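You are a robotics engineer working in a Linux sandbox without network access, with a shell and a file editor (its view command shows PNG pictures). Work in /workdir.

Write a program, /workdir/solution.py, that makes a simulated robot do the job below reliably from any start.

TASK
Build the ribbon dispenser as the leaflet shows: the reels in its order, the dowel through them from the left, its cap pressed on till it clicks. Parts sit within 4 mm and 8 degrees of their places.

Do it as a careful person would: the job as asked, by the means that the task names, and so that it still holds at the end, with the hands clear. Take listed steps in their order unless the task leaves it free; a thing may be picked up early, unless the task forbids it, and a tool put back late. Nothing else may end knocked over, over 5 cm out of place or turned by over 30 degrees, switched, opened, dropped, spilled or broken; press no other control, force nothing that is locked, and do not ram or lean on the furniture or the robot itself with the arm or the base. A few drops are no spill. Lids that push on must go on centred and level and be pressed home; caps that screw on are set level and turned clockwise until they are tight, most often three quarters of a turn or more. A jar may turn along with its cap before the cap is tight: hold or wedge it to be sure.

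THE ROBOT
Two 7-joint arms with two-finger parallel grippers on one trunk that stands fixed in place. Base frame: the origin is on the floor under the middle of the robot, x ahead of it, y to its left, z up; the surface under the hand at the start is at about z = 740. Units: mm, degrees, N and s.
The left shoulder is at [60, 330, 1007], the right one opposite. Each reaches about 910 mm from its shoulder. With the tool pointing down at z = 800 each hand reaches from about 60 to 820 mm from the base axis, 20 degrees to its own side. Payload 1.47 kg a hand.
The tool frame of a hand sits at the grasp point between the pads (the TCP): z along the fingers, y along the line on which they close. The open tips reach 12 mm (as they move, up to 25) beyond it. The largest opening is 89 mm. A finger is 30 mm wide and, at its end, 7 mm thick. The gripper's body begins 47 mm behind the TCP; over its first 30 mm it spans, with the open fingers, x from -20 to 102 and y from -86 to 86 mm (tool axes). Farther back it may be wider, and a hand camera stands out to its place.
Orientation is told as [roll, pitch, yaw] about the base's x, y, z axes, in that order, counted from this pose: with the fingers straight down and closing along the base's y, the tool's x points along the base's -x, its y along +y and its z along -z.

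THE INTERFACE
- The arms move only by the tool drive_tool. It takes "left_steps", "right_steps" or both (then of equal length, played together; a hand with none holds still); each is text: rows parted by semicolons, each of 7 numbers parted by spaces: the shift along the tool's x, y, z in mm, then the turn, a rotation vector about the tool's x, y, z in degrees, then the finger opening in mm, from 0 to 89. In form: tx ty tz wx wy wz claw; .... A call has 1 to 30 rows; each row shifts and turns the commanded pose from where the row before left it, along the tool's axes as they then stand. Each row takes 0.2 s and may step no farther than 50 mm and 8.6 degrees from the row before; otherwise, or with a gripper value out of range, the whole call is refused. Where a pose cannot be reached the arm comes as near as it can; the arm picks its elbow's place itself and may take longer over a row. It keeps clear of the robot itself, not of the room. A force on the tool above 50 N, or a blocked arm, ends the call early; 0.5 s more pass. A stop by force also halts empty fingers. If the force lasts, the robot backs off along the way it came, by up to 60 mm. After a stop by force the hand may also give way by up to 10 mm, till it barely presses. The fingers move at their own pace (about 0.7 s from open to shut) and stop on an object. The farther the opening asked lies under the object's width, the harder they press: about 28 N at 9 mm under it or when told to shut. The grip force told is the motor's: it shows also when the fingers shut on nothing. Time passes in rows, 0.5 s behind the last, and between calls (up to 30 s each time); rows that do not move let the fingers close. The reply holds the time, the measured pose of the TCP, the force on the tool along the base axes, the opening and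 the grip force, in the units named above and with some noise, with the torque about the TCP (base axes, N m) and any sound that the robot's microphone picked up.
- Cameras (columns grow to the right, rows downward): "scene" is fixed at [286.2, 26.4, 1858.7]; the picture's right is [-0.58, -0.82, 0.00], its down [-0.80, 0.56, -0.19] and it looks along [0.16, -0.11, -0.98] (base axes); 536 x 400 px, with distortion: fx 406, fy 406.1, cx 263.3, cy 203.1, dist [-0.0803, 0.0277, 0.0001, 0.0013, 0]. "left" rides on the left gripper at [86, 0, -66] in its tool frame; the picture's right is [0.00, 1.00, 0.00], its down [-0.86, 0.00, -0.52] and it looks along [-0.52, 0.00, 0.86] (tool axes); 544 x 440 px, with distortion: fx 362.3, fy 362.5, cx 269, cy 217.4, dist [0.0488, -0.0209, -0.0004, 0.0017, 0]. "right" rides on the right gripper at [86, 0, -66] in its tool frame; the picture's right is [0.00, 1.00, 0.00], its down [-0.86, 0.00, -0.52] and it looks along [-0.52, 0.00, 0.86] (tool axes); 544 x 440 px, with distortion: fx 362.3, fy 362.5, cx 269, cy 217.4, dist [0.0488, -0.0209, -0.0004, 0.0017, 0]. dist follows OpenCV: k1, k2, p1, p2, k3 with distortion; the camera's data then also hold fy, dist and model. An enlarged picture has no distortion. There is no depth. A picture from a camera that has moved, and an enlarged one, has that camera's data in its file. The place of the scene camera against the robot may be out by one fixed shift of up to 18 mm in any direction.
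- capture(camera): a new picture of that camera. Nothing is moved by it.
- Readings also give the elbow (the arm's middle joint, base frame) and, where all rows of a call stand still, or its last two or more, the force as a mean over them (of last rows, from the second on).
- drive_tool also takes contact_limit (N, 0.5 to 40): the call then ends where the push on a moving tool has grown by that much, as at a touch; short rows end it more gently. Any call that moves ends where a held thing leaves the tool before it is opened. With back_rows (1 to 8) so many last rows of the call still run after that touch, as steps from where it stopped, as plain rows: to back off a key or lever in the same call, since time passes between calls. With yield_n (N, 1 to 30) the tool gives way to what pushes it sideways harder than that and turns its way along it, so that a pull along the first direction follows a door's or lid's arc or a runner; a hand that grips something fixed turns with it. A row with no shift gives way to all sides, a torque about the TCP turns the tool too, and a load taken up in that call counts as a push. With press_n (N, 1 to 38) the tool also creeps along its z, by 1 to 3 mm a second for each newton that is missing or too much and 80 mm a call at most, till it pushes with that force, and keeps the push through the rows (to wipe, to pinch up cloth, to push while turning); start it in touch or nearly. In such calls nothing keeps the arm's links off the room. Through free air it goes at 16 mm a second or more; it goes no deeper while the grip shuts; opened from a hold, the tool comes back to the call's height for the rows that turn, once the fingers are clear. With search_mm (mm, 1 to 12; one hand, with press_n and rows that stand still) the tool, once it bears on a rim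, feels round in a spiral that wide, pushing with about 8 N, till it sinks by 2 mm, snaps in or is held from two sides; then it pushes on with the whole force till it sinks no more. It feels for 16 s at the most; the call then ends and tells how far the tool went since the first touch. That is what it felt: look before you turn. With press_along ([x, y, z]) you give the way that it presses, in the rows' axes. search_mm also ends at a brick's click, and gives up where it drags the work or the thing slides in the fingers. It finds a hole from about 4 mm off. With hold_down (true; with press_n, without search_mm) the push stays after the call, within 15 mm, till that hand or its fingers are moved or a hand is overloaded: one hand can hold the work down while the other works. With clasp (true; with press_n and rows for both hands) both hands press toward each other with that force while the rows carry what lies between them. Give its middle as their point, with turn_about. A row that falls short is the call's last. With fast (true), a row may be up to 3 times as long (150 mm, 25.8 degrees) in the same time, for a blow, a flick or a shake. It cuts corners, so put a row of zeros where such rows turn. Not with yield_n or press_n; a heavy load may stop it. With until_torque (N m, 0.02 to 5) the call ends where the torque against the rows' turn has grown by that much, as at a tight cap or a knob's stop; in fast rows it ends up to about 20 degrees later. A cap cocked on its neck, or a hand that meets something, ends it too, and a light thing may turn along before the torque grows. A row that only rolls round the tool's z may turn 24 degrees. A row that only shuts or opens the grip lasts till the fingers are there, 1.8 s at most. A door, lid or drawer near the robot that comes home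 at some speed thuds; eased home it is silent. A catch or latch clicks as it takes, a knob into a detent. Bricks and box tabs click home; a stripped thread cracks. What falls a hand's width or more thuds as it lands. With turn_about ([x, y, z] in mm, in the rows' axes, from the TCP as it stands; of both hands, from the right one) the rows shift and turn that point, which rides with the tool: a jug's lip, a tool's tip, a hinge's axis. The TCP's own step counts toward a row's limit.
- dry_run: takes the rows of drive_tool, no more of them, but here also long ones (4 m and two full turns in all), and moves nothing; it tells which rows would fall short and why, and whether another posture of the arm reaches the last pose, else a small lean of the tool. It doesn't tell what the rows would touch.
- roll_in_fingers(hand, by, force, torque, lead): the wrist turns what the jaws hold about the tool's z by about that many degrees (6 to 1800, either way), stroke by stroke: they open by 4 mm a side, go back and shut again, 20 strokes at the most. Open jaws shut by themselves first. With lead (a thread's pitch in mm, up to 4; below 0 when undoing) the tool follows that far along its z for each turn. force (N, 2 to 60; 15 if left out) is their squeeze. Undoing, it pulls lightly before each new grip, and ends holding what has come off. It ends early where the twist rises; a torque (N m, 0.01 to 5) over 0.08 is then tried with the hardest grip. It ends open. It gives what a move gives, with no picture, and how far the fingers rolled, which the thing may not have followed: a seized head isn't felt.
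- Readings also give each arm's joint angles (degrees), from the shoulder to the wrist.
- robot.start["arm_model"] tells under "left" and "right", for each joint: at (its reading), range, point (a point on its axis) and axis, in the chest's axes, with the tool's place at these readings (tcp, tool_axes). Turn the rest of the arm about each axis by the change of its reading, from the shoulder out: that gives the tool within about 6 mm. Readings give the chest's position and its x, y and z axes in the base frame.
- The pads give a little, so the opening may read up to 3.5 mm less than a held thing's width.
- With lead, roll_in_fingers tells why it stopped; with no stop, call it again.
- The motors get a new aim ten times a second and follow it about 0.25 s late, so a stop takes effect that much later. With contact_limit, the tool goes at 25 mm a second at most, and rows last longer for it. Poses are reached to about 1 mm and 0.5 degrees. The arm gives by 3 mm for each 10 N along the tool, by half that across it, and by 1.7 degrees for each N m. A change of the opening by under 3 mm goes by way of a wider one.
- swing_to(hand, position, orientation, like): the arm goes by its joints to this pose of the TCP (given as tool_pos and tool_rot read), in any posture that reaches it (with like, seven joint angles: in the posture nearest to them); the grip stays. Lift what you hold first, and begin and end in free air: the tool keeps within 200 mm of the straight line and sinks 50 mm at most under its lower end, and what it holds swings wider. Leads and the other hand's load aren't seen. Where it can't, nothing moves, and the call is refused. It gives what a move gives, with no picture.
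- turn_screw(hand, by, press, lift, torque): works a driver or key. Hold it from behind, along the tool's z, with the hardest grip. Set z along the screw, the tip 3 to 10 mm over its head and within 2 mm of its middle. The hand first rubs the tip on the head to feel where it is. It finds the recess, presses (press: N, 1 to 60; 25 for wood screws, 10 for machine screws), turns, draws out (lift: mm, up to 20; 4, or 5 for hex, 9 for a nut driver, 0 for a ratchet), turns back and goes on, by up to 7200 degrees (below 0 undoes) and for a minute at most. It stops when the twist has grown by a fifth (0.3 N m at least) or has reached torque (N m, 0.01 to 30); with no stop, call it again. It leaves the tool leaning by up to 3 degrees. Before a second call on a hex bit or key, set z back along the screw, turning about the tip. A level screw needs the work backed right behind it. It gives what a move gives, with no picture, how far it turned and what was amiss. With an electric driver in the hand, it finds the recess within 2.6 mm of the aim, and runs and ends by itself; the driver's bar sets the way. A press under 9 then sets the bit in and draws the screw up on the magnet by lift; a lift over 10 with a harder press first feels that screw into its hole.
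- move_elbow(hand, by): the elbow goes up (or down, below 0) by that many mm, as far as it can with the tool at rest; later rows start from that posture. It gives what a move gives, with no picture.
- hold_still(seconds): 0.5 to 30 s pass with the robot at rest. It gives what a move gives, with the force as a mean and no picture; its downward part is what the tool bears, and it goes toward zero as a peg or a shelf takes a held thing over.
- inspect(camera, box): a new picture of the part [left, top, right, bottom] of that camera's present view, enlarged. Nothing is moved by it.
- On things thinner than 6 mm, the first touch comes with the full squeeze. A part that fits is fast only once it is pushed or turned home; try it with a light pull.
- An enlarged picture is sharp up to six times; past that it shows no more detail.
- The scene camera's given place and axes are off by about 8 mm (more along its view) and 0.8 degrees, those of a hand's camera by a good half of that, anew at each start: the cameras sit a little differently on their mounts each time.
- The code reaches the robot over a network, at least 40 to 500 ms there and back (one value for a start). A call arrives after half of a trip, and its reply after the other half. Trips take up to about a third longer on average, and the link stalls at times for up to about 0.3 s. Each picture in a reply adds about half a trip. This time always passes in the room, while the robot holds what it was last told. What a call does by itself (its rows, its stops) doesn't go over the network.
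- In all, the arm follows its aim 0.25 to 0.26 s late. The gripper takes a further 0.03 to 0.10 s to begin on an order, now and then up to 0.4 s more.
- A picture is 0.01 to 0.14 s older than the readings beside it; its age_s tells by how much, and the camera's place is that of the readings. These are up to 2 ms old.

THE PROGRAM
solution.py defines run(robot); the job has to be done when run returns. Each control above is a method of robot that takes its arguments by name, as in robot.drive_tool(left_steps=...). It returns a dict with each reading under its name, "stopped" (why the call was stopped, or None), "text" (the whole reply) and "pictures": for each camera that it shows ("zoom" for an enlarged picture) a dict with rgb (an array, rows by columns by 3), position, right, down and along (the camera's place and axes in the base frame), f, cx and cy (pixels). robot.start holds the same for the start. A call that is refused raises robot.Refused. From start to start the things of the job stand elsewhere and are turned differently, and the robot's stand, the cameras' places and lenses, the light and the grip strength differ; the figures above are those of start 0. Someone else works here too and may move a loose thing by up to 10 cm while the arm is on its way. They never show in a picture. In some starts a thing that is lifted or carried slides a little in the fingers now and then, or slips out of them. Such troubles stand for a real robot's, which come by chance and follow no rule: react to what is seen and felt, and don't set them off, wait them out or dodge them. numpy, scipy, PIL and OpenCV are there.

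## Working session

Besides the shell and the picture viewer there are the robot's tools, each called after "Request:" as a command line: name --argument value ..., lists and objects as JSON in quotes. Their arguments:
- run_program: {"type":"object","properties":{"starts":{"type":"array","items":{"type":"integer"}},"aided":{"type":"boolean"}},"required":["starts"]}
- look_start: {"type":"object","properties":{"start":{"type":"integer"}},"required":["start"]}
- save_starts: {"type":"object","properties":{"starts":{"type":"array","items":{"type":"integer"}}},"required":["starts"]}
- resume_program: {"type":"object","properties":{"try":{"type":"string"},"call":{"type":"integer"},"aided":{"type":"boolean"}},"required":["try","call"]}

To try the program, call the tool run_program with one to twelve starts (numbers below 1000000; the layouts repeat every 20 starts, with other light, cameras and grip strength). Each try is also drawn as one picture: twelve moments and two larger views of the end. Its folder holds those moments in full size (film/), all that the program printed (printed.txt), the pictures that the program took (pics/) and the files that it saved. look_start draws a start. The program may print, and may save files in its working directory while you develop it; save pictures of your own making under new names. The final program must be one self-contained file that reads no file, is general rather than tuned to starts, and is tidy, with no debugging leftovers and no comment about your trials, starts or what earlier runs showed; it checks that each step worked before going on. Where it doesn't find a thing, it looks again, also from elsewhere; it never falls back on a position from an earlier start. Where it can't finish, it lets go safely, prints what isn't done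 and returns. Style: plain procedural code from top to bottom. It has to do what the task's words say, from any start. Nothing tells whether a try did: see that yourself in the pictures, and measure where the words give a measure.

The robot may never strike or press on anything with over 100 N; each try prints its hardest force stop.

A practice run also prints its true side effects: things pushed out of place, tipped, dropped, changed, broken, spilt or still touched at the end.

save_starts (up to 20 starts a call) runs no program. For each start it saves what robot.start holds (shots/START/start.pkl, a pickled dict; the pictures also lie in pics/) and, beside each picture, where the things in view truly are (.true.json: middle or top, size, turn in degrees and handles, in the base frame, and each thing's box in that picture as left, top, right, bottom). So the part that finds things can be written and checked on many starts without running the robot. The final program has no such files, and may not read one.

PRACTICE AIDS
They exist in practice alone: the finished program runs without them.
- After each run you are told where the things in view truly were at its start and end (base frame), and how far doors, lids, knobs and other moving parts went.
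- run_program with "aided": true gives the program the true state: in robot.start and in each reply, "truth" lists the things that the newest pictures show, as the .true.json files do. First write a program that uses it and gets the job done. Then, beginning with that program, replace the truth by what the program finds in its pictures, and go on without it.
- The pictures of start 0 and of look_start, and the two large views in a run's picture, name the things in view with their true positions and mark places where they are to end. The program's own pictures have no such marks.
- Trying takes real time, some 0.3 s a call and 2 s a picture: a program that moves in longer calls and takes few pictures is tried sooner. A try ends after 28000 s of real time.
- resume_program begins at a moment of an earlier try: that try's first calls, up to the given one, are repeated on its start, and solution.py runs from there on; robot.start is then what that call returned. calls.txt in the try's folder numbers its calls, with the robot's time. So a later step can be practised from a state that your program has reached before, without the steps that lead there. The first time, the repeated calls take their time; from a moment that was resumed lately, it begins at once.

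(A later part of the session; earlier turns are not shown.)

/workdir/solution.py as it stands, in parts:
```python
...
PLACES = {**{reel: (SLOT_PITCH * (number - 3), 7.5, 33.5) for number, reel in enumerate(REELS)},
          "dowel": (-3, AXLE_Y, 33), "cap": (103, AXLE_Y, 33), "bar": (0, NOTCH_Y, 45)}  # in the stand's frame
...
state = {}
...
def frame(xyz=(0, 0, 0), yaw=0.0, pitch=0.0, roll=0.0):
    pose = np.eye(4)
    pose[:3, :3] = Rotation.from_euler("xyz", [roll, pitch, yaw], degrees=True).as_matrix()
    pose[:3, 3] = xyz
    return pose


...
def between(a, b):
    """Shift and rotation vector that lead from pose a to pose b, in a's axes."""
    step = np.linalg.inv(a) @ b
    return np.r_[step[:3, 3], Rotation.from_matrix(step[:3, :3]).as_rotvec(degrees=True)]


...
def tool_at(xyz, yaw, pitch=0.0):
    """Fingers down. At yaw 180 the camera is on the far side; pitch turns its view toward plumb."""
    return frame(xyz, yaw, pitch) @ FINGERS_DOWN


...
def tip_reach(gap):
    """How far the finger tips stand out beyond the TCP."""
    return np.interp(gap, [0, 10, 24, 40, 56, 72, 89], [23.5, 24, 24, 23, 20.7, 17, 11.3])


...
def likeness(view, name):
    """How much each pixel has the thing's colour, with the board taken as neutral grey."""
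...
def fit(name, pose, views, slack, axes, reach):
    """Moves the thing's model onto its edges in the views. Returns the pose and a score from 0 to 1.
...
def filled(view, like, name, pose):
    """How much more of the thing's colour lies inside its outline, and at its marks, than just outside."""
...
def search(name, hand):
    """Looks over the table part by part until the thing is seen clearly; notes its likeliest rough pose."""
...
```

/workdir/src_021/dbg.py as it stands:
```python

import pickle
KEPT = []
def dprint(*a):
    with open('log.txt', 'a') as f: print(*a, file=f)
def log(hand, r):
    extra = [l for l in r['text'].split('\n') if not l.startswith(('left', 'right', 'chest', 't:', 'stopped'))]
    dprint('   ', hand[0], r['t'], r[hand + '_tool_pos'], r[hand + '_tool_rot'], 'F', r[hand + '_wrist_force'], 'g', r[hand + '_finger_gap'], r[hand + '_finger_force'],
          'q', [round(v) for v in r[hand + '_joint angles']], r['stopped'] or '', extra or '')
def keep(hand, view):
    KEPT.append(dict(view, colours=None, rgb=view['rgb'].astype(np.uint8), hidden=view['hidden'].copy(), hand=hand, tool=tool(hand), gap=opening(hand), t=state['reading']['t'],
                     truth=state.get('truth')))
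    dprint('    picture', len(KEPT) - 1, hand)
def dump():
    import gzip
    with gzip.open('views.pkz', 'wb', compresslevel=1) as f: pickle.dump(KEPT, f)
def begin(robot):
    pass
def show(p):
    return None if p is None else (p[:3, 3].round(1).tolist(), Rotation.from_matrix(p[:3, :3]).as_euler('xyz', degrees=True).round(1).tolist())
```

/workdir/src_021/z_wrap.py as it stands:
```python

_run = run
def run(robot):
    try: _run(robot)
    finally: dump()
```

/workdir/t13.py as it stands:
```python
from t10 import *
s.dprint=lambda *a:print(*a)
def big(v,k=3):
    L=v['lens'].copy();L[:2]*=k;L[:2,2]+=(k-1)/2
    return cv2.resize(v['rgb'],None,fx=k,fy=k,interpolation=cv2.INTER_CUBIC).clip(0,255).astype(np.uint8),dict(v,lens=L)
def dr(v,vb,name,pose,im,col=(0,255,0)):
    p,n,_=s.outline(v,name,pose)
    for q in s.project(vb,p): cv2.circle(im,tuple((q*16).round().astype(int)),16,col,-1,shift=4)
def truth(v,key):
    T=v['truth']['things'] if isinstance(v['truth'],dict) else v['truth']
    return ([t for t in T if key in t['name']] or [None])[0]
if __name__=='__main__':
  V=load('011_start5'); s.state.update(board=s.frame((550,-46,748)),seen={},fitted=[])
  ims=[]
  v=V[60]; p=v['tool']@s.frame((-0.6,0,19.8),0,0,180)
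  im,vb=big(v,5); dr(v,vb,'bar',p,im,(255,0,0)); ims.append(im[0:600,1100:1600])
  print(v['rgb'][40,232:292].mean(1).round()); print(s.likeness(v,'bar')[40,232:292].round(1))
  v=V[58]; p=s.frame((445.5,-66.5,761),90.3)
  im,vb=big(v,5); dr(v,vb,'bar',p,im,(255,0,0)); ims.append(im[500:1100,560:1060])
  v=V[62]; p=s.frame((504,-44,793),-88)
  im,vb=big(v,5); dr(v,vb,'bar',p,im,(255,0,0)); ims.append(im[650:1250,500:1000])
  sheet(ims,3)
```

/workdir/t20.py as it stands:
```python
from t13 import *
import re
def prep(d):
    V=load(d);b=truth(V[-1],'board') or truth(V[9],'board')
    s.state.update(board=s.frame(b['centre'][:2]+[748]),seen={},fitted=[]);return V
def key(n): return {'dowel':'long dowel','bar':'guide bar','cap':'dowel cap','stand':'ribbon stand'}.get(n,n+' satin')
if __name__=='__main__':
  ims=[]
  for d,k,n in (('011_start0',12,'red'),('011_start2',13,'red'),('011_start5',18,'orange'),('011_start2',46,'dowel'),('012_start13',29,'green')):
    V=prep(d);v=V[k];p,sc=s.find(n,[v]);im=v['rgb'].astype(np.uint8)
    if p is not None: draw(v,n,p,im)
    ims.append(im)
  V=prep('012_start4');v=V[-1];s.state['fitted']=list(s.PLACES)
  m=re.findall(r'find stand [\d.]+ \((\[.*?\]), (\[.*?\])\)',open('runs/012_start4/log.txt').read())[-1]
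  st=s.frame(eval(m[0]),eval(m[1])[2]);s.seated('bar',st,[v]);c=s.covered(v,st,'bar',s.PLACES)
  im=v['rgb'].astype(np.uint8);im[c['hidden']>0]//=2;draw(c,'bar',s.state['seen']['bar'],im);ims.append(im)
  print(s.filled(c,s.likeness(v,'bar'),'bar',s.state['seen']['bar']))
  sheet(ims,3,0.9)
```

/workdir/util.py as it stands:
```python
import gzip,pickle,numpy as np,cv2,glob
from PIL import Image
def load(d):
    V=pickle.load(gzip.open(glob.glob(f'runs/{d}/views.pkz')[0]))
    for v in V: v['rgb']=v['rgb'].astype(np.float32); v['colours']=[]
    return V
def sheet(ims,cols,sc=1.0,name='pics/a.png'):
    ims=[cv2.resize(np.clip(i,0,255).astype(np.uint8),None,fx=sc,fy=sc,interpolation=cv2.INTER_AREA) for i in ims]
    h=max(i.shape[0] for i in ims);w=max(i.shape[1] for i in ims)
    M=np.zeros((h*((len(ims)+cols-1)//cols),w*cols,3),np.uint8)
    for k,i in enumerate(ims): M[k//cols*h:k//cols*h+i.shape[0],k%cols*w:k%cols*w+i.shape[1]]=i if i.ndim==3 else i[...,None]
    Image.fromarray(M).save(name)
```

Request:
run_program --starts '[29,36,140,141,142,143,144,145,146,147,148,149]'

```text
start 29: the program ran to its end; ended at 783 s after 520 calls; force stops 0; side effects: none; picture: runs/024_start29/film.png
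truly, at the start (base frame, mm): ribbon stand middle [620.0, -44.0, 774.0], turned -93.0 degrees; red satin reel middle [602.0, 161.0, 781.0], turned -174.0 degrees; orange satin reel middle [607.0, -361.0, 781.0], turned -174.0 degrees; yellow satin reel middle [603.0, 71.0, 781.0], turned -174.0 degrees; green satin reel middle [602.0, 206.0, 781.0], turned -174.0 degrees; blue satin reel middle [607.0, -406.0, 781.0], turned -174.0 degrees; purple satin reel middle [607.0, -316.0, 781.0], turned -174.0 degrees; pink satin reel middle [603.0, 116.0, 781.0], turned -174.0 degrees; long dowel middle [448.0, 110.0, 765.0], turned -85.0 degrees; guide bar middle [390.0, -133.0, 761.0], turned -89.0 degrees; dowel cap middle [452.0, -353.0, 764.0], turned -89.0 degrees; grey project board middle [495.0, -112.0, 757.0], turned -89.0 degrees
truly, at the end (base frame, mm): ribbon stand middle [484.0, -108.0, 774.0], turned -90.0 degrees; red satin reel middle [490.0, -37.0, 782.0], turned -179.0 degrees; orange satin reel middle [492.0, -62.0, 782.0], turned -179.0 degrees; yellow satin reel middle [491.0, -84.0, 782.0], turned -180.0 degrees; green satin reel middle [490.0, -108.0, 782.0], turned 1.0 degrees; blue satin reel middle [491.0, -132.0, 782.0], turned -178.0 degrees; purple satin reel middle [491.0, -153.0, 782.0], turned -180.0 degrees; pink satin reel middle [492.0, -179.0, 782.0], turned -179.0 degrees; long dowel middle [491.0, -104.0, 781.0], turned -180.0 degrees; guide bar middle [452.0, -108.0, 793.0], turned -90.0 degrees; dowel cap middle [492.0, -210.0, 781.0], turned -180.0 degrees; grey project board middle [495.0, -112.0, 757.0], turned -89.0 degrees
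Trouble: the orange reel slipped out of the fingers
The dispenser is built.

start 36: the program ran to its end; ended at 712 s after 477 calls; force stops 0; side effects: none; picture: runs/024_start36/film.png
truly, at the start (base frame, mm): ribbon stand middle [596.0, -166.0, 774.0], turned 37.0 degrees; red satin reel middle [665.0, 152.0, 781.0], turned -178.0 degrees; orange satin reel middle [659.0, -370.0, 781.0], turned -178.0 degrees; yellow satin reel middle [664.0, 62.0, 781.0], turned -178.0 degrees; green satin reel middle [665.0, 197.0, 781.0], turned -178.0 degrees; blue satin reel middle [659.0, -415.0, 781.0], turned -178.0 degrees; purple satin reel middle [660.0, -325.0, 781.0], turned -178.0 degrees; pink satin reel middle [664.0, 107.0, 781.0], turned -178.0 degrees; long dowel middle [509.0, 104.0, 765.0], turned -86.0 degrees; guide bar middle [447.0, -138.0, 761.0], turned -91.0 degrees; dowel cap middle [504.0, -359.0, 764.0], turned -91.0 degrees; grey project board middle [552.0, -119.0, 757.0], turned -91.0 degrees
truly, at the end (base frame, mm): ribbon stand middle [540.0, -116.0, 774.0], turned -90.0 degrees; red satin reel middle [547.0, -47.0, 782.0], turned -179.0 degrees; orange satin reel middle [548.0, -70.0, 781.0], turned 180.0 degrees; yellow satin reel middle [548.0, -94.0, 781.0], turned -180.0 degrees; green satin reel middle [546.0, -116.0, 782.0], turned -179.0 degrees; blue satin reel middle [549.0, -139.0, 782.0], turned -180.0 degrees; purple satin reel middle [549.0, -164.0, 782.0], turned -180.0 degrees; pink satin reel middle [548.0, -186.0, 781.0], turned 180.0 degrees; long dowel middle [547.0, -113.0, 781.0], turned -34.0 degrees; guide bar middle [508.0, -116.0, 793.0], turned -90.0 degrees; grey project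 board middle [552.0, -119.0, 757.0], turned -91.0 degrees
Trouble: the stand slipped out of the fingers
The dispenser is built.

start 140: the program ran to its end; ended at 762 s after 427 calls; force stops 0; side effects: none; picture: runs/024_start140/film.png
truly, at the start (base frame, mm): ribbon stand middle [544.0, -100.0, 774.0], turned 84.0 degrees; red satin reel middle [603.0, 154.0, 781.0], turned -175.0 degrees; orange satin reel middle [601.0, -368.0, 781.0], turned -175.0 degrees; yellow satin reel middle [602.0, 64.0, 781.0], turned -175.0 degrees; green satin reel middle [603.0, 199.0, 781.0], turned -175.0 degrees; blue satin reel middle [601.0, -413.0, 781.0], turned -175.0 degrees; purple satin reel middle [601.0, -323.0, 781.0], turned -175.0 degrees; pink satin reel middle [602.0, 109.0, 781.0], turned -175.0 degrees; long dowel middle [447.0, 105.0, 765.0], turned -86.0 degrees; guide bar middle [387.0, -138.0, 761.0], turned -90.0 degrees; dowel cap middle [446.0, -359.0, 764.0], turned -90.0 degrees; grey project board middle [492.0, -118.0, 757.0], turned -90.0 degrees
truly, at the end (base frame, mm): ribbon stand middle [478.0, -114.0, 774.0], turned -90.0 degrees; red satin reel middle [486.0, -43.0, 782.0], turned -180.0 degrees; orange satin reel middle [485.0, -67.0, 782.0], turned -180.0 degrees; yellow satin reel middle [487.0, -91.0, 782.0], turned 180.0 degrees; green satin reel middle [487.0, -113.0, 782.0], turned -180.0 degrees; blue satin reel middle [486.0, -136.0, 782.0], turned 180.0 degrees; purple satin reel middle [486.0, -160.0, 782.0], turned -180.0 degrees; pink satin reel middle [486.0, -184.0, 782.0], turned 179.0 degrees; long dowel middle [485.0, -110.0, 781.0], turned -180.0 degrees; guide bar middle [446.0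, -114.0, 793.0], turned -90.0 degrees; dowel cap middle [485.0, -216.0, 781.0], turned 0.0 degrees; grey project board middle [492.0, -118.0, 757.0], turned -90.0 degrees
The dispenser is built.

start 141: the program ran to its end; ended at 650 s after 416 calls; force stops 0; side effects: none; picture: runs/024_start141/film.png
truly, at the start (base frame, mm): ribbon stand middle [474.0, -91.0, 774.0], turned 68.0 degrees; red satin reel middle [501.0, 261.0, 781.0], turned -180.0 degrees; orange satin reel middle [501.0, -262.0, 781.0], turned -180.0 degrees; yellow satin reel middle [501.0, 171.0, 781.0], turned -180.0 degrees; green satin reel middle [501.0, 306.0, 781.0], turned -180.0 degrees; blue satin reel middle [501.0, -307.0, 781.0], turned -180.0 degrees; purple satin reel middle [501.0, -217.0, 781.0], turned -180.0 degrees; pink satin reel middle [501.0, 216.0, 781.0], turned -180.0 degrees; long dowel middle [346.0, 211.0, 765.0], turned -86.0 degrees; guide bar middle [286.0, -32.0, 761.0], turned -90.0 degrees; dowel cap middle [346.0, -252.0, 764.0], turned -90.0 degrees; grey project board middle [391.0, -12.0, 757.0], turned -90.0 degrees; leaflet middle [715.0, -71.0, 873.0], turned -85.0 degrees
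truly, at the end (base frame, mm): ribbon stand middle [377.0, -15.0, 774.0], turned -89.0 degrees; red satin reel middle [385.0, 54.0, 782.0], turned -179.0 degrees; orange satin reel middle [385.0, 32.0, 782.0], turned -179.0 degrees; yellow satin reel middle [386.0, 7.0, 781.0], turned -179.0 degrees; green satin reel middle [384.0, -14.0, 782.0], turned -179.0 degrees; blue satin reel middle [386.0, -39.0, 781.0], turned -179.0 degrees; purple satin reel middle [387.0, -63.0, 781.0], turned -179.0 degrees; pink satin reel middle [387.0, -86.0, 781.0], turned -179.0 degrees; long dowel middle [384.0, -11.0, 781.0], turned 1.0 degrees; guide bar middle [345.0, -15.0, 793.0], turned -89.0 degrees; dowel cap middle [386.0, -117.0, 781.0], turned 1.0 degrees
The dispenser is built.

start 142: the program ran to its end; ended at 730 s after 492 calls; force stops 0; side effects: none; picture: runs/024_start142/film.png
truly, at the start (base frame, mm): ribbon stand middle [621.0, -157.0, 774.0], turned -72.0 degrees; red satin reel middle [659.0, 199.0, 781.0], turned -179.0 degrees; orange satin reel middle [666.0, -323.0, 781.0], turned -179.0 degrees; yellow satin reel middle [661.0, 109.0, 781.0], turned -179.0 degrees; green satin reel middle [659.0, 244.0, 781.0], turned -179.0 degrees; blue satin reel middle [666.0, -368.0, 781.0], turned -179.0 degrees; purple satin reel middle [665.0, -278.0, 781.0], turned -179.0 degrees; pink satin reel middle [660.0, 154.0, 781.0], turned -179.0 degrees; long dowel middle [505.0, 148.0, 765.0], turned -85.0 degrees; guide bar middle [448.0, -96.0, 761.0], turned -89.0 degrees; dowel cap middle [511.0, -316.0, 764.0], turned -89.0 degrees; grey project board middle [553.0, -75.0, 757.0], turned -89.0 degrees
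truly, at the end (base frame, mm): ribbon stand middle [537.0, -65.0, 774.0], turned -90.0 degrees; red satin reel middle [544.0, 5.0, 781.0], turned -179.0 degrees; orange satin reel middle [543.0, -17.0, 782.0], turned 180.0 degrees; yellow satin reel middle [543.0, -41.0, 782.0], turned -179.0 degrees; green satin reel middle [545.0, -66.0, 781.0], turned -180.0 degrees; blue satin reel middle [545.0, -89.0, 781.0], turned -180.0 degrees; purple satin reel middle [545.0, -113.0, 781.0], turned -180.0 degrees; pink satin reel middle [544.0, -136.0, 782.0], turned -179.0 degrees; long dowel middle [543.0, -61.0, 781.0], turned -180.0 degrees; guide bar middle [505.0, -64.0, 793.0], turned -90.0 degrees; dowel cap middle [544.0, -167.0, 781.0], turned 2.0 degrees
Trouble: the blue reel slipped out of the fingers
The dispenser is built.

start 143: the program ran to its end; ended at 685 s after 452 calls; force stops 0; side effects: none; picture: runs/024_start143/film.png
truly, at the start (base frame, mm): ribbon stand middle [652.0, -63.0, 774.0], turned -152.0 degrees; red satin reel middle [713.0, 193.0, 781.0], turned -175.0 degrees; orange satin reel middle [715.0, -329.0, 781.0], turned -175.0 degrees; yellow satin reel middle [713.0, 103.0, 781.0], turned -175.0 degrees; green satin reel middle [712.0, 238.0, 781.0], turned -175.0 degrees; blue satin reel middle [715.0, -374.0, 781.0], turned -175.0 degrees; purple satin reel middle [715.0, -284.0, 781.0], turned -175.0 degrees; pink satin reel middle [713.0, 148.0, 781.0], turned -175.0 degrees; long dowel middle [558.0, 143.0, 765.0], turned -85.0 degrees; guide bar middle [499.0, -100.0, 761.0], turned -90.0 degrees; dowel cap middle [560.0, -320.0, 764.0], turned -90.0 degrees; grey project board middle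 [604.0, -80.0, 757.0], turned -90.0 degrees
truly, at the end (base frame, mm): ribbon stand middle [587.0, -78.0, 774.0], turned -89.0 degrees; red satin reel middle [595.0, -9.0, 781.0], turned -179.0 degrees; orange satin reel middle [594.0, -31.0, 782.0], turned -179.0 degrees; yellow satin reel middle [594.0, -55.0, 782.0], turned -180.0 degrees; green satin reel middle [592.0, -79.0, 781.0], turned -179.0 degrees; blue satin reel middle [596.0, -103.0, 782.0], turned -179.0 degrees; purple satin reel middle [596.0, -126.0, 781.0], turned -179.0 degrees; pink satin reel middle [595.0, -150.0, 781.0], turned 180.0 degrees; long dowel middle [594.0, -74.0, 781.0], turned -180.0 degrees; guide bar middle [555.0, -78.0, 793.0], turned -89.0 degrees; dowel cap middle [595.0, -180.0, 781.0], turned -180.0 degrees
The dispenser is built.

start 144: the program ran to its end; ended at 753 s after 474 calls; force stops 0; side effects: none; picture: runs/024_start144/film.png
truly, at the start (base frame, mm): ribbon stand middle [592.0, -76.0, 774.0], turned -91.0 degrees; red satin reel middle [708.0, 284.0, 781.0], turned 179.0 degrees; orange satin reel middle [703.0, -238.0, 781.0], turned 179.0 degrees; yellow satin reel middle [707.0, 194.0, 781.0], turned 179.0 degrees; green satin reel middle [708.0, 329.0, 781.0], turned 179.0 degrees; blue satin reel middle [702.0, -283.0, 781.0], turned 179.0 degrees; purple satin reel middle [703.0, -193.0, 781.0], turned 179.0 degrees; pink satin reel middle [707.0, 239.0, 781.0], turned 179.0 degrees; long dowel middle [552.0, 236.0, 765.0], turned -86.0 degrees; guide bar middle [490.0, -6.0, 761.0], turned -91.0 degrees; dowel cap middle [548.0, -227.0, 764.0], turned -91.0 degrees; grey project board middle [595.0,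 13.0, 757.0], turned -91.0 degrees
truly, at the end (base frame, mm): ribbon stand middle [584.0, -4.0, 774.0], turned -90.0 degrees; red satin reel middle [593.0, 66.0, 781.0], turned -180.0 degrees; orange satin reel middle [592.0, 43.0, 782.0], turned -179.0 degrees; yellow satin reel middle [593.0, 19.0, 782.0], turned 180.0 degrees; green satin reel middle [593.0, -5.0, 782.0], turned 180.0 degrees; blue satin reel middle [593.0, -29.0, 782.0], turned 180.0 degrees; purple satin reel middle [593.0, -52.0, 782.0], turned 180.0 degrees; pink satin reel middle [589.0, -76.0, 781.0], turned 0.0 degrees; long dowel middle [591.0, 0.0, 781.0], turned -5.0 degrees; guide bar middle [552.0, -4.0, 793.0], turned -90.0 degrees; dowel cap middle [591.0, -106.0, 781.0], turned -4.0 degrees
Trouble: the pink reel slipped out of the fingers
The dispenser is built.

start 145: the program ran to its end; ended at 660 s after 448 calls; force stops 0; side effects: none; picture: runs/024_start145/film.png
truly, at the start (base frame, mm): ribbon stand middle [564.0, -156.0, 774.0], turned 87.0 degrees; red satin reel middle [659.0, 227.0, 781.0], turned 179.0 degrees; orange satin reel middle [661.0, -295.0, 781.0], turned 179.0 degrees; yellow satin reel middle [660.0, 137.0, 781.0], turned 179.0 degrees; green satin reel middle [659.0, 272.0, 781.0], turned 179.0 degrees; blue satin reel middle [661.0, -340.0, 781.0], turned 179.0 degrees; purple satin reel middle [661.0, -250.0, 781.0], turned 179.0 degrees; pink satin reel middle [659.0, 182.0, 781.0], turned 179.0 degrees; long dowel middle [504.0, 177.0, 765.0], turned -85.0 degrees; guide bar middle [445.0, -66.0, 761.0], turned -90.0 degrees; dowel cap middle [506.0, -287.0, 764.0], turned -90.0 degrees; grey project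 board middle [550.0, -46.0, 757.0], turned -90.0 degrees
truly, at the end (base frame, mm): ribbon stand middle [536.0, -46.0, 774.0], turned -89.0 degrees; long dowel middle [543.0, -42.0, 781.0], turned -15.0 degrees
The dispenser is built.

start 146: the program ran to its end; ended at 787 s after 444 calls; force stops 0; side effects: none; picture: runs/024_start146/film.png
truly, at the start (base frame, mm): ribbon stand middle [682.0, -159.0, 774.0], turned 4.0 degrees; red satin reel middle [707.0, 230.0, 781.0], turned 179.0 degrees; orange satin reel middle [705.0, -293.0, 781.0], turned 179.0 degrees; yellow satin reel middle [707.0, 140.0, 781.0], turned 179.0 degrees; green satin reel middle [707.0, 275.0, 781.0], turned 179.0 degrees; blue satin reel middle [705.0, -338.0, 781.0], turned 179.0 degrees; purple satin reel middle [706.0, -248.0, 781.0], turned 179.0 degrees; pink satin reel middle [707.0, 185.0, 781.0], turned 179.0 degrees; long dowel middle [552.0, 180.0, 765.0], turned -86.0 degrees; guide bar middle [491.0, -62.0, 761.0], turned -90.0 degrees; dowel cap middle [550.0, -283.0, 764.0], turned -90.0 degrees
truly, at the end (base frame, mm): ribbon stand middle [582.0, -37.0, 774.0], turned -90.0 degrees; red satin reel middle [590.0, 33.0, 781.0], turned -180.0 degrees; orange satin reel middle [590.0, 9.0, 781.0], turned -179.0 degrees; yellow satin reel middle [589.0, -13.0, 782.0], turned -179.0 degrees; green satin reel middle [590.0, -36.0, 782.0], turned -179.0 degrees; blue satin reel middle [590.0, -60.0, 782.0], turned -179.0 degrees; purple satin reel middle [591.0, -85.0, 782.0], turned -180.0 degrees; pink satin reel middle [591.0, -107.0, 782.0], turned -180.0 degrees; long dowel middle [589.0, -33.0, 781.0], turned -179.0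 degrees; guide bar middle [550.0, -36.0, 793.0], turned -90.0 degrees; dowel cap middle [589.0, -139.0, 781.0], turned -180.0 degrees
Trouble: the stand slipped out of the fingers
Trouble: the stand slipped out of the fingers
The dispenser is built.

start 147: the program ran to its end; ended at 818 s after 444 calls; force stops 0; side effects: none; picture: runs/024_start147/film.png
truly, at the start (base frame, mm): ribbon stand middle [461.0, -131.0, 774.0], turned 87.0 degrees; red satin reel middle [505.0, 170.0, 781.0], turned -176.0 degrees; orange satin reel middle [514.0, -352.0, 781.0], turned -176.0 degrees; yellow satin reel middle [506.0, 80.0, 781.0], turned -176.0 degrees; green satin reel middle [504.0, 215.0, 781.0], turned -176.0 degrees; blue satin reel middle [514.0, -397.0, 781.0], turned -176.0 degrees; purple satin reel middle [513.0, -307.0, 781.0], turned -176.0 degrees; pink satin reel middle [506.0, 125.0, 781.0], turned -176.0 degrees; long dowel middle [351.0, 118.0, 765.0], turned -85.0 degrees; guide bar middle [295.0, -126.0, 761.0], turned -89.0 degrees; dowel cap middle [358.0, -346.0, 764.0], turned -89.0 degrees; grey project board middle [399.0, -104.0, 757.0], turned -89.0 degrees
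truly, at the end (base frame, mm): ribbon stand middle [384.0, -104.0, 774.0], turned -89.0 degrees; red satin reel middle [390.0, -34.0, 782.0], turned -178.0 degrees; orange satin reel middle [390.0, -58.0, 782.0], turned -179.0 degrees; yellow satin reel middle [392.0, -81.0, 782.0], turned -179.0 degrees; green satin reel middle [391.0, -103.0, 782.0], turned -178.0 degrees; blue satin reel middle [393.0, -128.0, 781.0], turned -179.0 degrees; purple satin reel middle [393.0, -151.0, 782.0], turned -179.0 degrees; pink satin reel middle [394.0, -175.0, 782.0], turned -179.0 degrees; long dowel middle [391.0, -100.0, 781.0], turned 1.0 degrees; guide bar middle [351.0, -104.0, 793.0], turned -89.0 degrees; dowel cap middle [393.0, -206.0, 781.0], turned -179.0 degrees; grey project board middle [399.0, -104.0, 757.0], turned -89.0 degrees
The dispenser is built.

start 148: the program ran to its end; ended at 693 s after 417 calls; force stops 0; side effects: none; picture: runs/024_start148/film.png
truly, at the start (base frame, mm): ribbon stand middle [540.0, -34.0, 774.0], turned 91.0 degrees; red satin reel middle [651.0, 261.0, 781.0], turned -176.0 degrees; orange satin reel middle [651.0, -261.0, 781.0], turned -176.0 degrees; yellow satin reel middle [651.0, 171.0, 781.0], turned -176.0 degrees; green satin reel middle [651.0, 306.0, 781.0], turned -176.0 degrees; blue satin reel middle [651.0, -306.0, 781.0], turned -176.0 degrees; purple satin reel middle [651.0, -216.0, 781.0], turned -176.0 degrees; pink satin reel middle [651.0, 216.0, 781.0], turned -176.0 degrees; long dowel middle [496.0, 212.0, 765.0], turned -86.0 degrees; guide bar middle [436.0, -31.0, 761.0], turned -90.0 degrees; dowel cap middle [496.0, -252.0, 764.0], turned -90.0 degrees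; grey project board middle [541.0, -11.0, 757.0], turned -90.0 degrees
truly, at the end (base frame, mm): ribbon stand middle [528.0, -13.0, 774.0], turned -91.0 degrees; red satin reel middle [538.0, 56.0, 781.0], turned 179.0 degrees; orange satin reel middle [536.0, 34.0, 782.0], turned -179.0 degrees; yellow satin reel middle [535.0, 10.0, 782.0], turned 180.0 degrees; green satin reel middle [537.0, -13.0, 782.0], turned -180.0 degrees; blue satin reel middle [534.0, -37.0, 782.0], turned 180.0 degrees; purple satin reel middle [533.0, -60.0, 782.0], turned 179.0 degrees; pink satin reel middle [535.0, -85.0, 781.0], turned 179.0 degrees; long dowel middle [535.0, -9.0, 781.0], turned 179.0 degrees; guide bar middle [496.0, -13.0, 793.0], turned -91.0 degrees; dowel cap middle [533.0, -115.0, 781.0], turned 179.0 degrees
The dispenser is built.

start 149: the program ran to its end; ended at 985 s after 505 calls; force stops 0; side effects: none; picture: runs/024_start149/film.png
truly, at the start (base frame, mm): ribbon stand middle [620.0, -44.0, 774.0], turned -93.0 degrees; red satin reel middle [602.0, 161.0, 781.0], turned -174.0 degrees; orange satin reel middle [607.0, -361.0, 781.0], turned -174.0 degrees; yellow satin reel middle [603.0, 71.0, 781.0], turned -174.0 degrees; green satin reel middle [602.0, 206.0, 781.0], turned -174.0 degrees; blue satin reel middle [607.0, -406.0, 781.0], turned -174.0 degrees; purple satin reel middle [607.0, -316.0, 781.0], turned -174.0 degrees; pink satin reel middle [603.0, 116.0, 781.0], turned -174.0 degrees; long dowel middle [448.0, 110.0, 765.0], turned -85.0 degrees; guide bar middle [390.0, -133.0, 761.0], turned -89.0 degrees; dowel cap middle [452.0, -353.0, 764.0], turned -89.0 degrees; grey project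 board middle [495.0, -112.0, 757.0], turned -89.0 degrees
truly, at the end (base frame, mm): ribbon stand middle [481.0, -110.0, 774.0], turned -93.0 degrees; red satin reel middle [492.0, -41.0, 781.0], turned 177.0 degrees; orange satin reel middle [488.0, -64.0, 782.0], turned 177.0 degrees; yellow satin reel middle [490.0, -88.0, 781.0], turned 177.0 degrees; green satin reel middle [489.0, -111.0, 781.0], turned 177.0 degrees; blue satin reel middle [487.0, -135.0, 782.0], turned 177.0 degrees; purple satin reel middle [487.0, -158.0, 781.0], turned 177.0 degrees; pink satin reel middle [483.0, -181.0, 782.0], turned 177.0 degrees; long dowel middle [488.0, -106.0, 781.0], turned 177.0 degrees; guide bar middle [449.0, -108.0, 793.0], turned -93.0 degrees; dowel cap middle [483.0, -212.0, 781.0], turned 177.0 degrees; grey project board middle [495.0, -112.0, 757.0], turned -89.0 degrees
Trouble: the bar can't be made out in the fingers
Trouble: the bar can't be made out in the fingers
The dispenser is built.
```

```bash
cd /workdir; cp solution.py final_024.py; ls runs/024_start149/pics | tail -8; grep -n "capture" runs/024_start149/calls.txt | tail -32 | cut -c1-60 | tr '\n' ';'; cat > t39.py <<'E'
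from util import *
ims=[]
for d in ('024_start36','024_start145'):
    F=sorted(f for f in glob.glob(f'runs/{d}/pics/*.png'))
    ims+=[np.array(Image.open(f).convert('RGB')) for f in F[-2:]]+[np.array(Image.open(sorted(glob.glob(f'runs/{d}/film/*'))[-1]).convert('RGB'))]
sheet(ims,3,0.9)
E
rm -f pics/a.png; python t39.py
```

```text
532_right.json
532_right.png
534_right.json
534_right.png
550_right.json
550_right.png
552_right.json
552_right.png
322:322 646.5 s capture;324:324 650.0 s capture;326:326 652.2 s capture;343:343 684.6 s capture;379:379 747.9 s capture;381:381 750.6 s capture;383:383 754.2 s capture;385:385 757.1 s capture;387:387 760.8 s capture;389:389 763.7 s capture;393:393 772.1 s capture;401:401 787.3 s capture;412:412 810.2 s capture;414:414 813.0 s capture;416:416 816.4 s capture;418:418 819.2 s capture;420:420 822.9 s capture;422:422 825.7 s capture;426:426 834.0 s capture;435:435 850.7 s capture;448:448 876.4 s capture;450:450 879.2 s capture;452:452 882.6 s capture;454:454 885.5 s capture;456:456 889.3 s capture;458:458 892.1 s capture;462:462 900.1 s capture;471:471 916.4 s capture;483:483 940.7 s capture;485:485 943.5 s capture;501:501 977.2 s capture;503:503 980.1 s capture;
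```

View /workdir/pics/a.png

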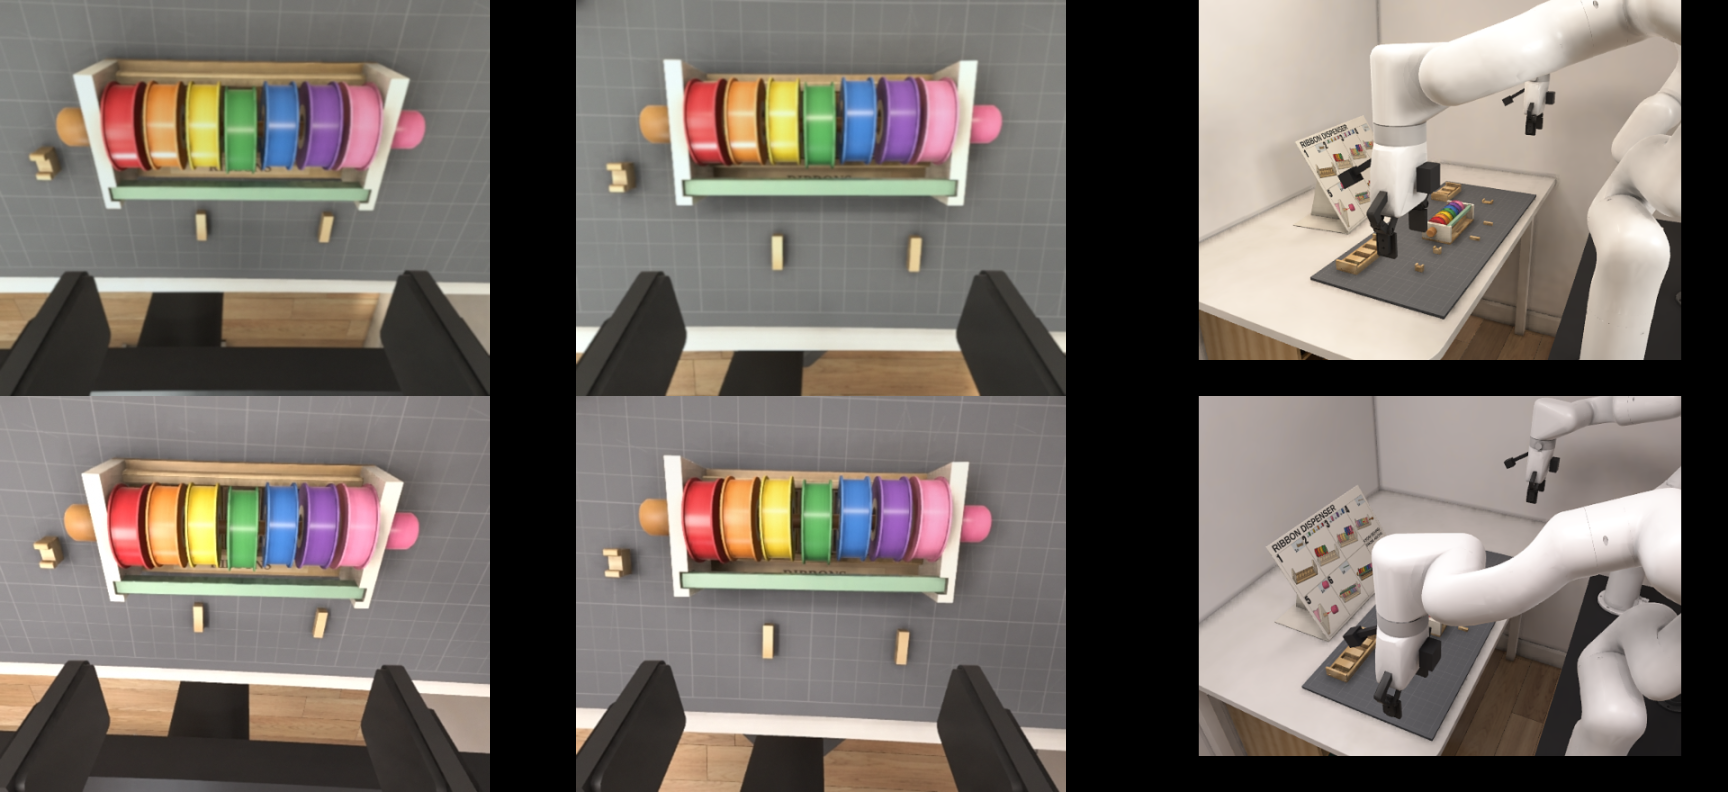

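```bash
cd /workdir; cat > t40.py <<'E'
from t20 import *
import json
d='024_start149'
F=sorted(glob.glob(f'runs/{d}/pics/*.png'))
C=[l.split()[0] for l in open(f'runs/{d}/calls.txt') if 'capture' in l]
m=dict(zip(C[::-1],F[::-1]))
ims=[np.array(Image.open(m[k]).convert('RGB')) for k in ('393','401','426','435','462','471')]
print([m[k] for k in ('401','435','471')])
print(ims[1][100,240:310:3], ims[1][30,240:310:3])
sheet(ims[0::2]+ims[1::2],3,1.0)
E
rm -f pics/a.png; python t40.py | tr -d '\n' | cut -c1-1500
```

```text
['runs/024_start149/pics/446_right.png', 'runs/024_start149/pics/482_right.png', 'runs/024_start149/pics/519_right.png'][[175 208 172] [175 208 172] [176 208 172] [176 208 173] [176 209 174] [177 209 173] [177 208 173] [177 209 173] [177 208 172] [180 211 175] [167 194 156] [142 140 111] [139 118  90] [100  77  55] [ 98  43  42] [ 96  39  42] [105  43  45] [116  37  41] [121  33  39] [128  34  40] [140  36  41] [149  36  41] [157  39  45] [165  42  48]] [[191 220 184] [192 221 185] [192 221 184] [192 221 184] [193 222 185] [193 222 185] [193 222 184] [193 222 184] [194 223 186] [196 225 186] [181 207 168] [199 203 171] [255 246 219] [255 248 223] [255 249 223] [255 250 224] [255 252 225] [255 253 227] [255 255 233] [255 255 235] [255 255 237] [255 255 236] [254 254 234] [255 255 231]]
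```

View /workdir/pics/a.png

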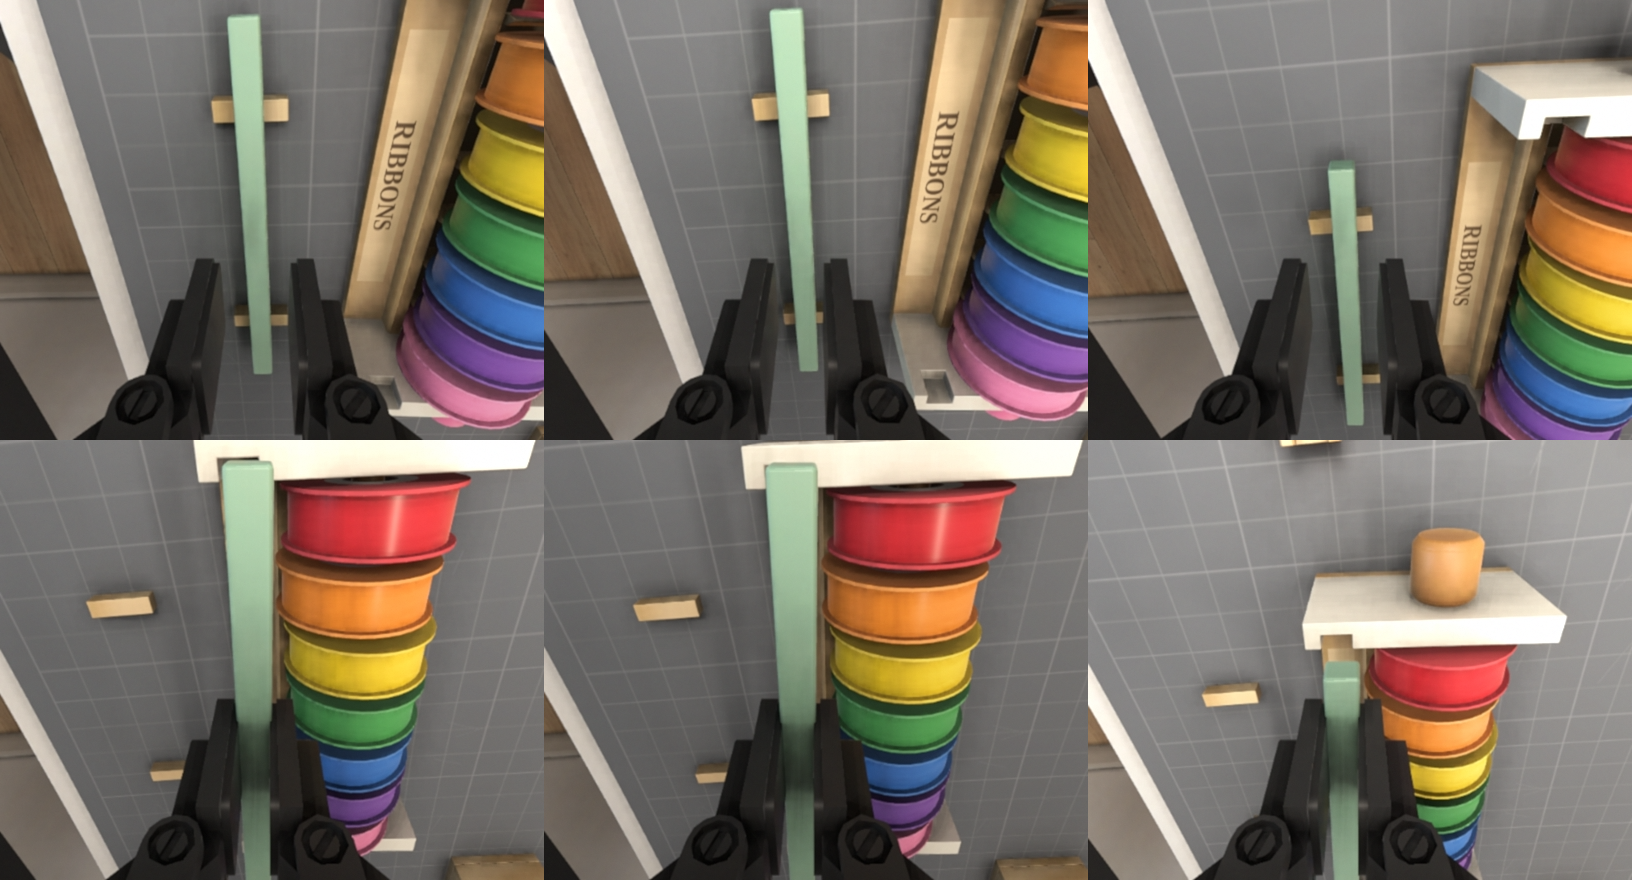

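```bash
cd /workdir; ./mk.sh e_look.py dbg.py f_steps.py z_wrap.py
```

```text
(no output)
```

Request:
run_program --starts '[149]'

```text
start 149: the program ran to its end; ended at 821 s after 419 calls; force stops 0; side effects: none; picture: runs/025_start149/film.png
truly, at the start (base frame, mm): ribbon stand middle [620.0, -44.0, 774.0], turned -93.0 degrees; red satin reel middle [602.0, 161.0, 781.0], turned -174.0 degrees; orange satin reel middle [607.0, -361.0, 781.0], turned -174.0 degrees; yellow satin reel middle [603.0, 71.0, 781.0], turned -174.0 degrees; green satin reel middle [602.0, 206.0, 781.0], turned -174.0 degrees; blue satin reel middle [607.0, -406.0, 781.0], turned -174.0 degrees; purple satin reel middle [607.0, -316.0, 781.0], turned -174.0 degrees; pink satin reel middle [603.0, 116.0, 781.0], turned -174.0 degrees; long dowel middle [448.0, 110.0, 765.0], turned -85.0 degrees; guide bar middle [390.0, -133.0, 761.0], turned -89.0 degrees; dowel cap middle [452.0, -353.0, 764.0], turned -89.0 degrees; grey project board middle [495.0, -112.0, 757.0], turned -89.0 degrees
truly, at the end (base frame, mm): ribbon stand middle [481.0, -112.0, 774.0], turned -89.0 degrees; red satin reel middle [488.0, -42.0, 782.0], turned -179.0 degrees; orange satin reel middle [488.0, -65.0, 782.0], turned -179.0 degrees; yellow satin reel middle [488.0, -88.0, 782.0], turned -178.0 degrees; green satin reel middle [488.0, -112.0, 782.0], turned -179.0 degrees; blue satin reel middle [490.0, -136.0, 782.0], turned -179.0 degrees; purple satin reel middle [491.0, -160.0, 782.0], turned -179.0 degrees; pink satin reel middle [491.0, -182.0, 782.0], turned -179.0 degrees; long dowel middle [488.0, -108.0, 781.0], turned -174.0 degrees; guide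 bar middle [449.0, -113.0, 793.0], turned -89.0 degrees; dowel cap middle [490.0, -214.0, 781.0], turned -176.0 degrees; grey project board middle [495.0, -112.0, 757.0], turned -89.0 degrees
The dispenser is built.
```

```bash
cd /workdir; cp final_024.py solution.py; grep -E "^held|^mount" runs/025_start149/log.txt; cat > t41.py <<'E'
from t20 import *
import os,pickle
cases=[]
for d in sorted(os.listdir('runs')):
    if not os.path.exists(f'runs/{d}/views.pkz') or d<'014': continue
    L=open(f'runs/{d}/log.txt').read().split('\n')
    idx=[i for i,l in enumerate(L) if l.startswith('held bar')][:1]
    if not idx: continue
    V=load(d)
    b=[l for l in L if l.startswith('board')][-1]
    m=re.search(r'\((\[.*?\]), (\[.*?\])\)',b); board=s.frame(eval(m[1]),eval(m[2])[2])
    for i in idx:
        k=[int(l.split()[1]) for l in L[:i] if l.strip().startswith('picture')][-1]
        cases.append(dict(run=d,board=board,view=V[k],line=L[i]))
pickle.dump(cases,open('barcases.pk','wb'))
print(len(cases))
E
python t41.py; cat > t42.py <<'E'
from t20 import *
import pickle
from solution import *
np.set_printoptions(precision=1,suppress=True)
for c in pickle.load(open('barcases.pk','rb')):
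    state.update(board=c['board'],seen={},fitted=list(PLACES)[:9]); v=c['view']
    seat=np.linalg.inv(tool_at((0,0,0),0)@frame((8,0,3.5-tip_reach(10))))
    p0=v['tool']@seat; out=[]
    for sl in ((6,0.3,1,0,2,0),(6,1,1,2,2,1)):
        p,sc=fit('bar',p0,[v],sl,v['tool'],18)
        out.append('%.2f f%.2f %s'%(sc,filled(v,likeness(v,'bar'),'bar',p),between(p0,p)))
    print(c['run'],c['line'].split()[2],*out)
E
python t42.py
```

```text
mount left [-0.61 -1.4  12.89 -0.03 -0.25 -0.39] 0.82 0.92
mount right [ 4.36  1.86  2.98 -0.15  0.09 -0.09] 0.51 0.94
held red reel 0.99 [-0.   0.  -0.2  0.  -0.2  0. ]
held orange reel 0.96 [-0.1  0.6  0.6 -0.   0.6  0. ]
held yellow reel 0.99 [ 0.4 -0.2  0.1  0.  -0.   0. ]
held green reel 0.98 [-0.4  0.1 -0.3  0.  -0.1  0. ]
held blue reel 0.95 [ 0.1  0.3 -0.  -0.  -0.   0. ]
held purple reel 0.91 [ 4.9  0.3 -6.4  0.   0.5 -0. ]
held pink reel 0.92 [-0.3 -0.4  0.8 -0.   0.   0. ]
held dowel 0.88 [-1.  -0.9 -1.  -0.  -0.6  0.5]
held cap 0.95 [-0.6  0.2 -0.1 -0.   0.1 -0. ]
held bar 0.96 [ 0.1  0.2 -0.2  0.   0.2 -0. ]
32
014_start15 0.93 0.92 f0.93 [-0.3  0.1  0.  -0.  -0.4  0. ] 0.96 f0.91 [-0.4  0.2  0.4  0.5  1.5  0.2]
014_start18 0.94 0.93 f0.86 [-0.2  0.8  0.1 -0.   0.4  0. ] 0.94 f0.86 [-0.1  0.9 -0.1 -0.3  0.4  0. ]
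014_start19 0.96 0.97 f0.92 [-0.2  0.4 -1.1 -0.   1.1  0. ] 0.96 f0.94 [-0.3  0.7 -0.2 -0.2 -0.3  0.3]
014_start3 0.81 0.98 f0.91 [-1.1 -0.1  0.3 -0.  -1.5 -0. ] 0.98 f0.89 [-1.1  0.1 -0.  -0.3 -0.6  0.3]
015_start17 0.74 0.80 f0.93 [ 0.3  0.2 -0.2  0.  -1.4  0. ] 0.94 f0.95 [ 0.4  0.5 -0.4 -0.2 -1.7  0.3]
016_start1 0.6 0.73 f0.77 [-5.3  0.2 -0.1 -0.  -1.3 -0. ] 0.71 f0.76 [-5.2  0.1 -0.2 -0.  -1.  -0.1]
016_start8 0.9 0.90 f0.95 [ 0.2 -0.6  0.2 -0.   0.4  0. ] 0.96 f0.94 [ 0.2 -0.4  0.4  0.1  0.1  0.2]
019_start4 0.65 0.73 f0.87 [-0.9  0.2 -0.1 -0.  -0.7 -0. ] 0.81 f0.83 [-0.  -0.3 -0.1  0.1 -0.5 -0.4]
019_start7 0.76 0.72 f0.83 [-5.8  0.3 -0.1  0.  -0.2  0. ] 0.70 f0.84 [-6.6  0.7 -0.  -0.1 -0.3  0.4]
020_start13 0.68 0.80 f0.92 [-0.4 -0.6 -0.1  0.  -0.5  0. ] 0.96 f0.92 [-0.4 -0.2 -0.1  0.  -0.3  0.4]
020_start4 0.72 0.74 f0.93 [ 0.4 -0.2 -0.  -0.  -0.4  0. ] 0.98 f0.94 [ 0.4  0.2  0.   0.  -0.4  0.4]
020_start6 0.96 0.97 f0.83 [-0.2 -1.  -0.7  0.  -0.6  0. ] 0.97 f0.83 [-0.2 -1.1 -0.4  0.4 -1.1 -0.1]
021_start24 0.82 0.89 f0.89 [ 1.4  0.4  0.1  0.  -0.6 -0. ] 0.92 f0.90 [ 1.1  0.6  0.2 -0.2 -0.3  0.3]
021_start28 0.97 0.97 f0.94 [-0.2 -0.1  0.5  0.  -0.2  0. ] 0.96 f0.94 [-0.2 -0.2  0.1  0.5 -0.2 -0. ]
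021_start32 0.92 0.93 f0.94 [ 0.2 -0.4  0.1 -0.  -0.8 -0. ] 0.94 f0.94 [ 0.2 -0.3 -0.1  0.2 -0.6  0.2]
022_start21 0.81 0.81 f0.90 [ 1.2 -0.1 -0.3  0.  -1.6 -0. ] 0.87 f0.90 [ 1.2  0.3 -0.5 -0.2 -1.3  0.3]
022_start22 0.82 0.86 f0.96 [-0.2  0.6 -0.3 -0.  -0.8 -0. ] 0.98 f0.95 [-0.2  0.2 -0.2 -0.1 -0.7 -0.4]
022_start23 0.96 0.95 f0.94 [-0.2  0.  -0.2  0.   0.1 -0. ] 0.98 f0.94 [-0.2  0.1 -0.  -0.  -0.4  0.1]
022_start25 0.85 0.87 f0.90 [ 0.2  0.  -0.7 -0.  -0.7  0. ] 0.87 f0.91 [ 0.3  0.1 -0.2 -0.9 -1.1  0.1]
022_start26 0.89 0.70 f0.93 [-0.7 -0.2 -0.  -0.  -0.4  0. ] 0.97 f0.91 [-0.9  0.   0.6  0.2  1.6  0.4]
022_start27 0.96 0.96 f0.92 [ 1.  -0.  -0.5  0.   1.   0. ] 0.96 f0.93 [ 1.1  0.1  0.1  0.  -0.1  0.2]
023_start20 0.94 0.94 f0.93 [-0.5 -0.  -0.4 -0.   1.6  0. ] 0.95 f0.94 [-0.4  0.1  0.1 -0.4  0.   0.2]
023_start30 0.93 0.94 f0.92 [ 0.2  0.3 -0.   0.   0.7  0. ] 0.98 f0.94 [ 0.3  0.2 -0.   0.2 -0.1 -0.2]
023_start31 0.69 0.69 f0.93 [ 0.1 -0.4 -0.1  0.   0.1  0. ] 0.98 f0.96 [ 0.1  0.2 -0.2  0.2 -0.9  0.7]
023_start33 0.94 0.94 f0.94 [ 0.1  0.1 -0.6 -0.   1.3 -0. ] 0.94 f0.95 [ 0.1  0.3 -0.1 -0.1  0.1  0.2]
023_start34 0.95 0.88 f0.92 [0.5 0.5 0.3 0.  0.5 0. ] 0.97 f0.92 [ 0.4  0.1  0.4 -0.3  1.  -0.4]
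023_start35 0.94 0.89 f0.98 [-0.5  0.6  0.5  0.  -1.6 -0. ] 0.96 f0.97 [-0.5  0.5  0.2 -0.   0.4 -0.3]
023_start37 0.99 0.98 f0.94 [-0.3 -0.1 -0.3  0.   0.8 -0. ] 0.98 f0.94 [-0.3  0.   0.1 -0.3  0.2  0.1]
023_start38 0.68 0.69 f0.83 [ 2.3  0.8 -0.6  0.  -4.5 -0. ] 0.94 f0.85 [ 1.6  0.7  0.3 -0.4  1.2 -0.8]
023_start39 1.0 0.99 f0.88 [-0.5 -0.3 -0.4 -0.   0.7  0. ] 0.97 f0.89 [-0.5 -0.6 -0.   0.2 -0.2 -0.3]
023_start44 0.64 0.64 f0.92 [ 1.1 -0.5 -0.3  0.  -1.6  0. ] 0.89 f0.91 [ 0.8 -0.2  0.2  0.3  0.8  0.4]
025_start149 0.96 0.96 f0.93 [ 0.   0.2 -0.  -0.   0.1  0. ] 0.97 f0.93 [ 0.   0.3  0.1  0.  -0.   0. ]
```

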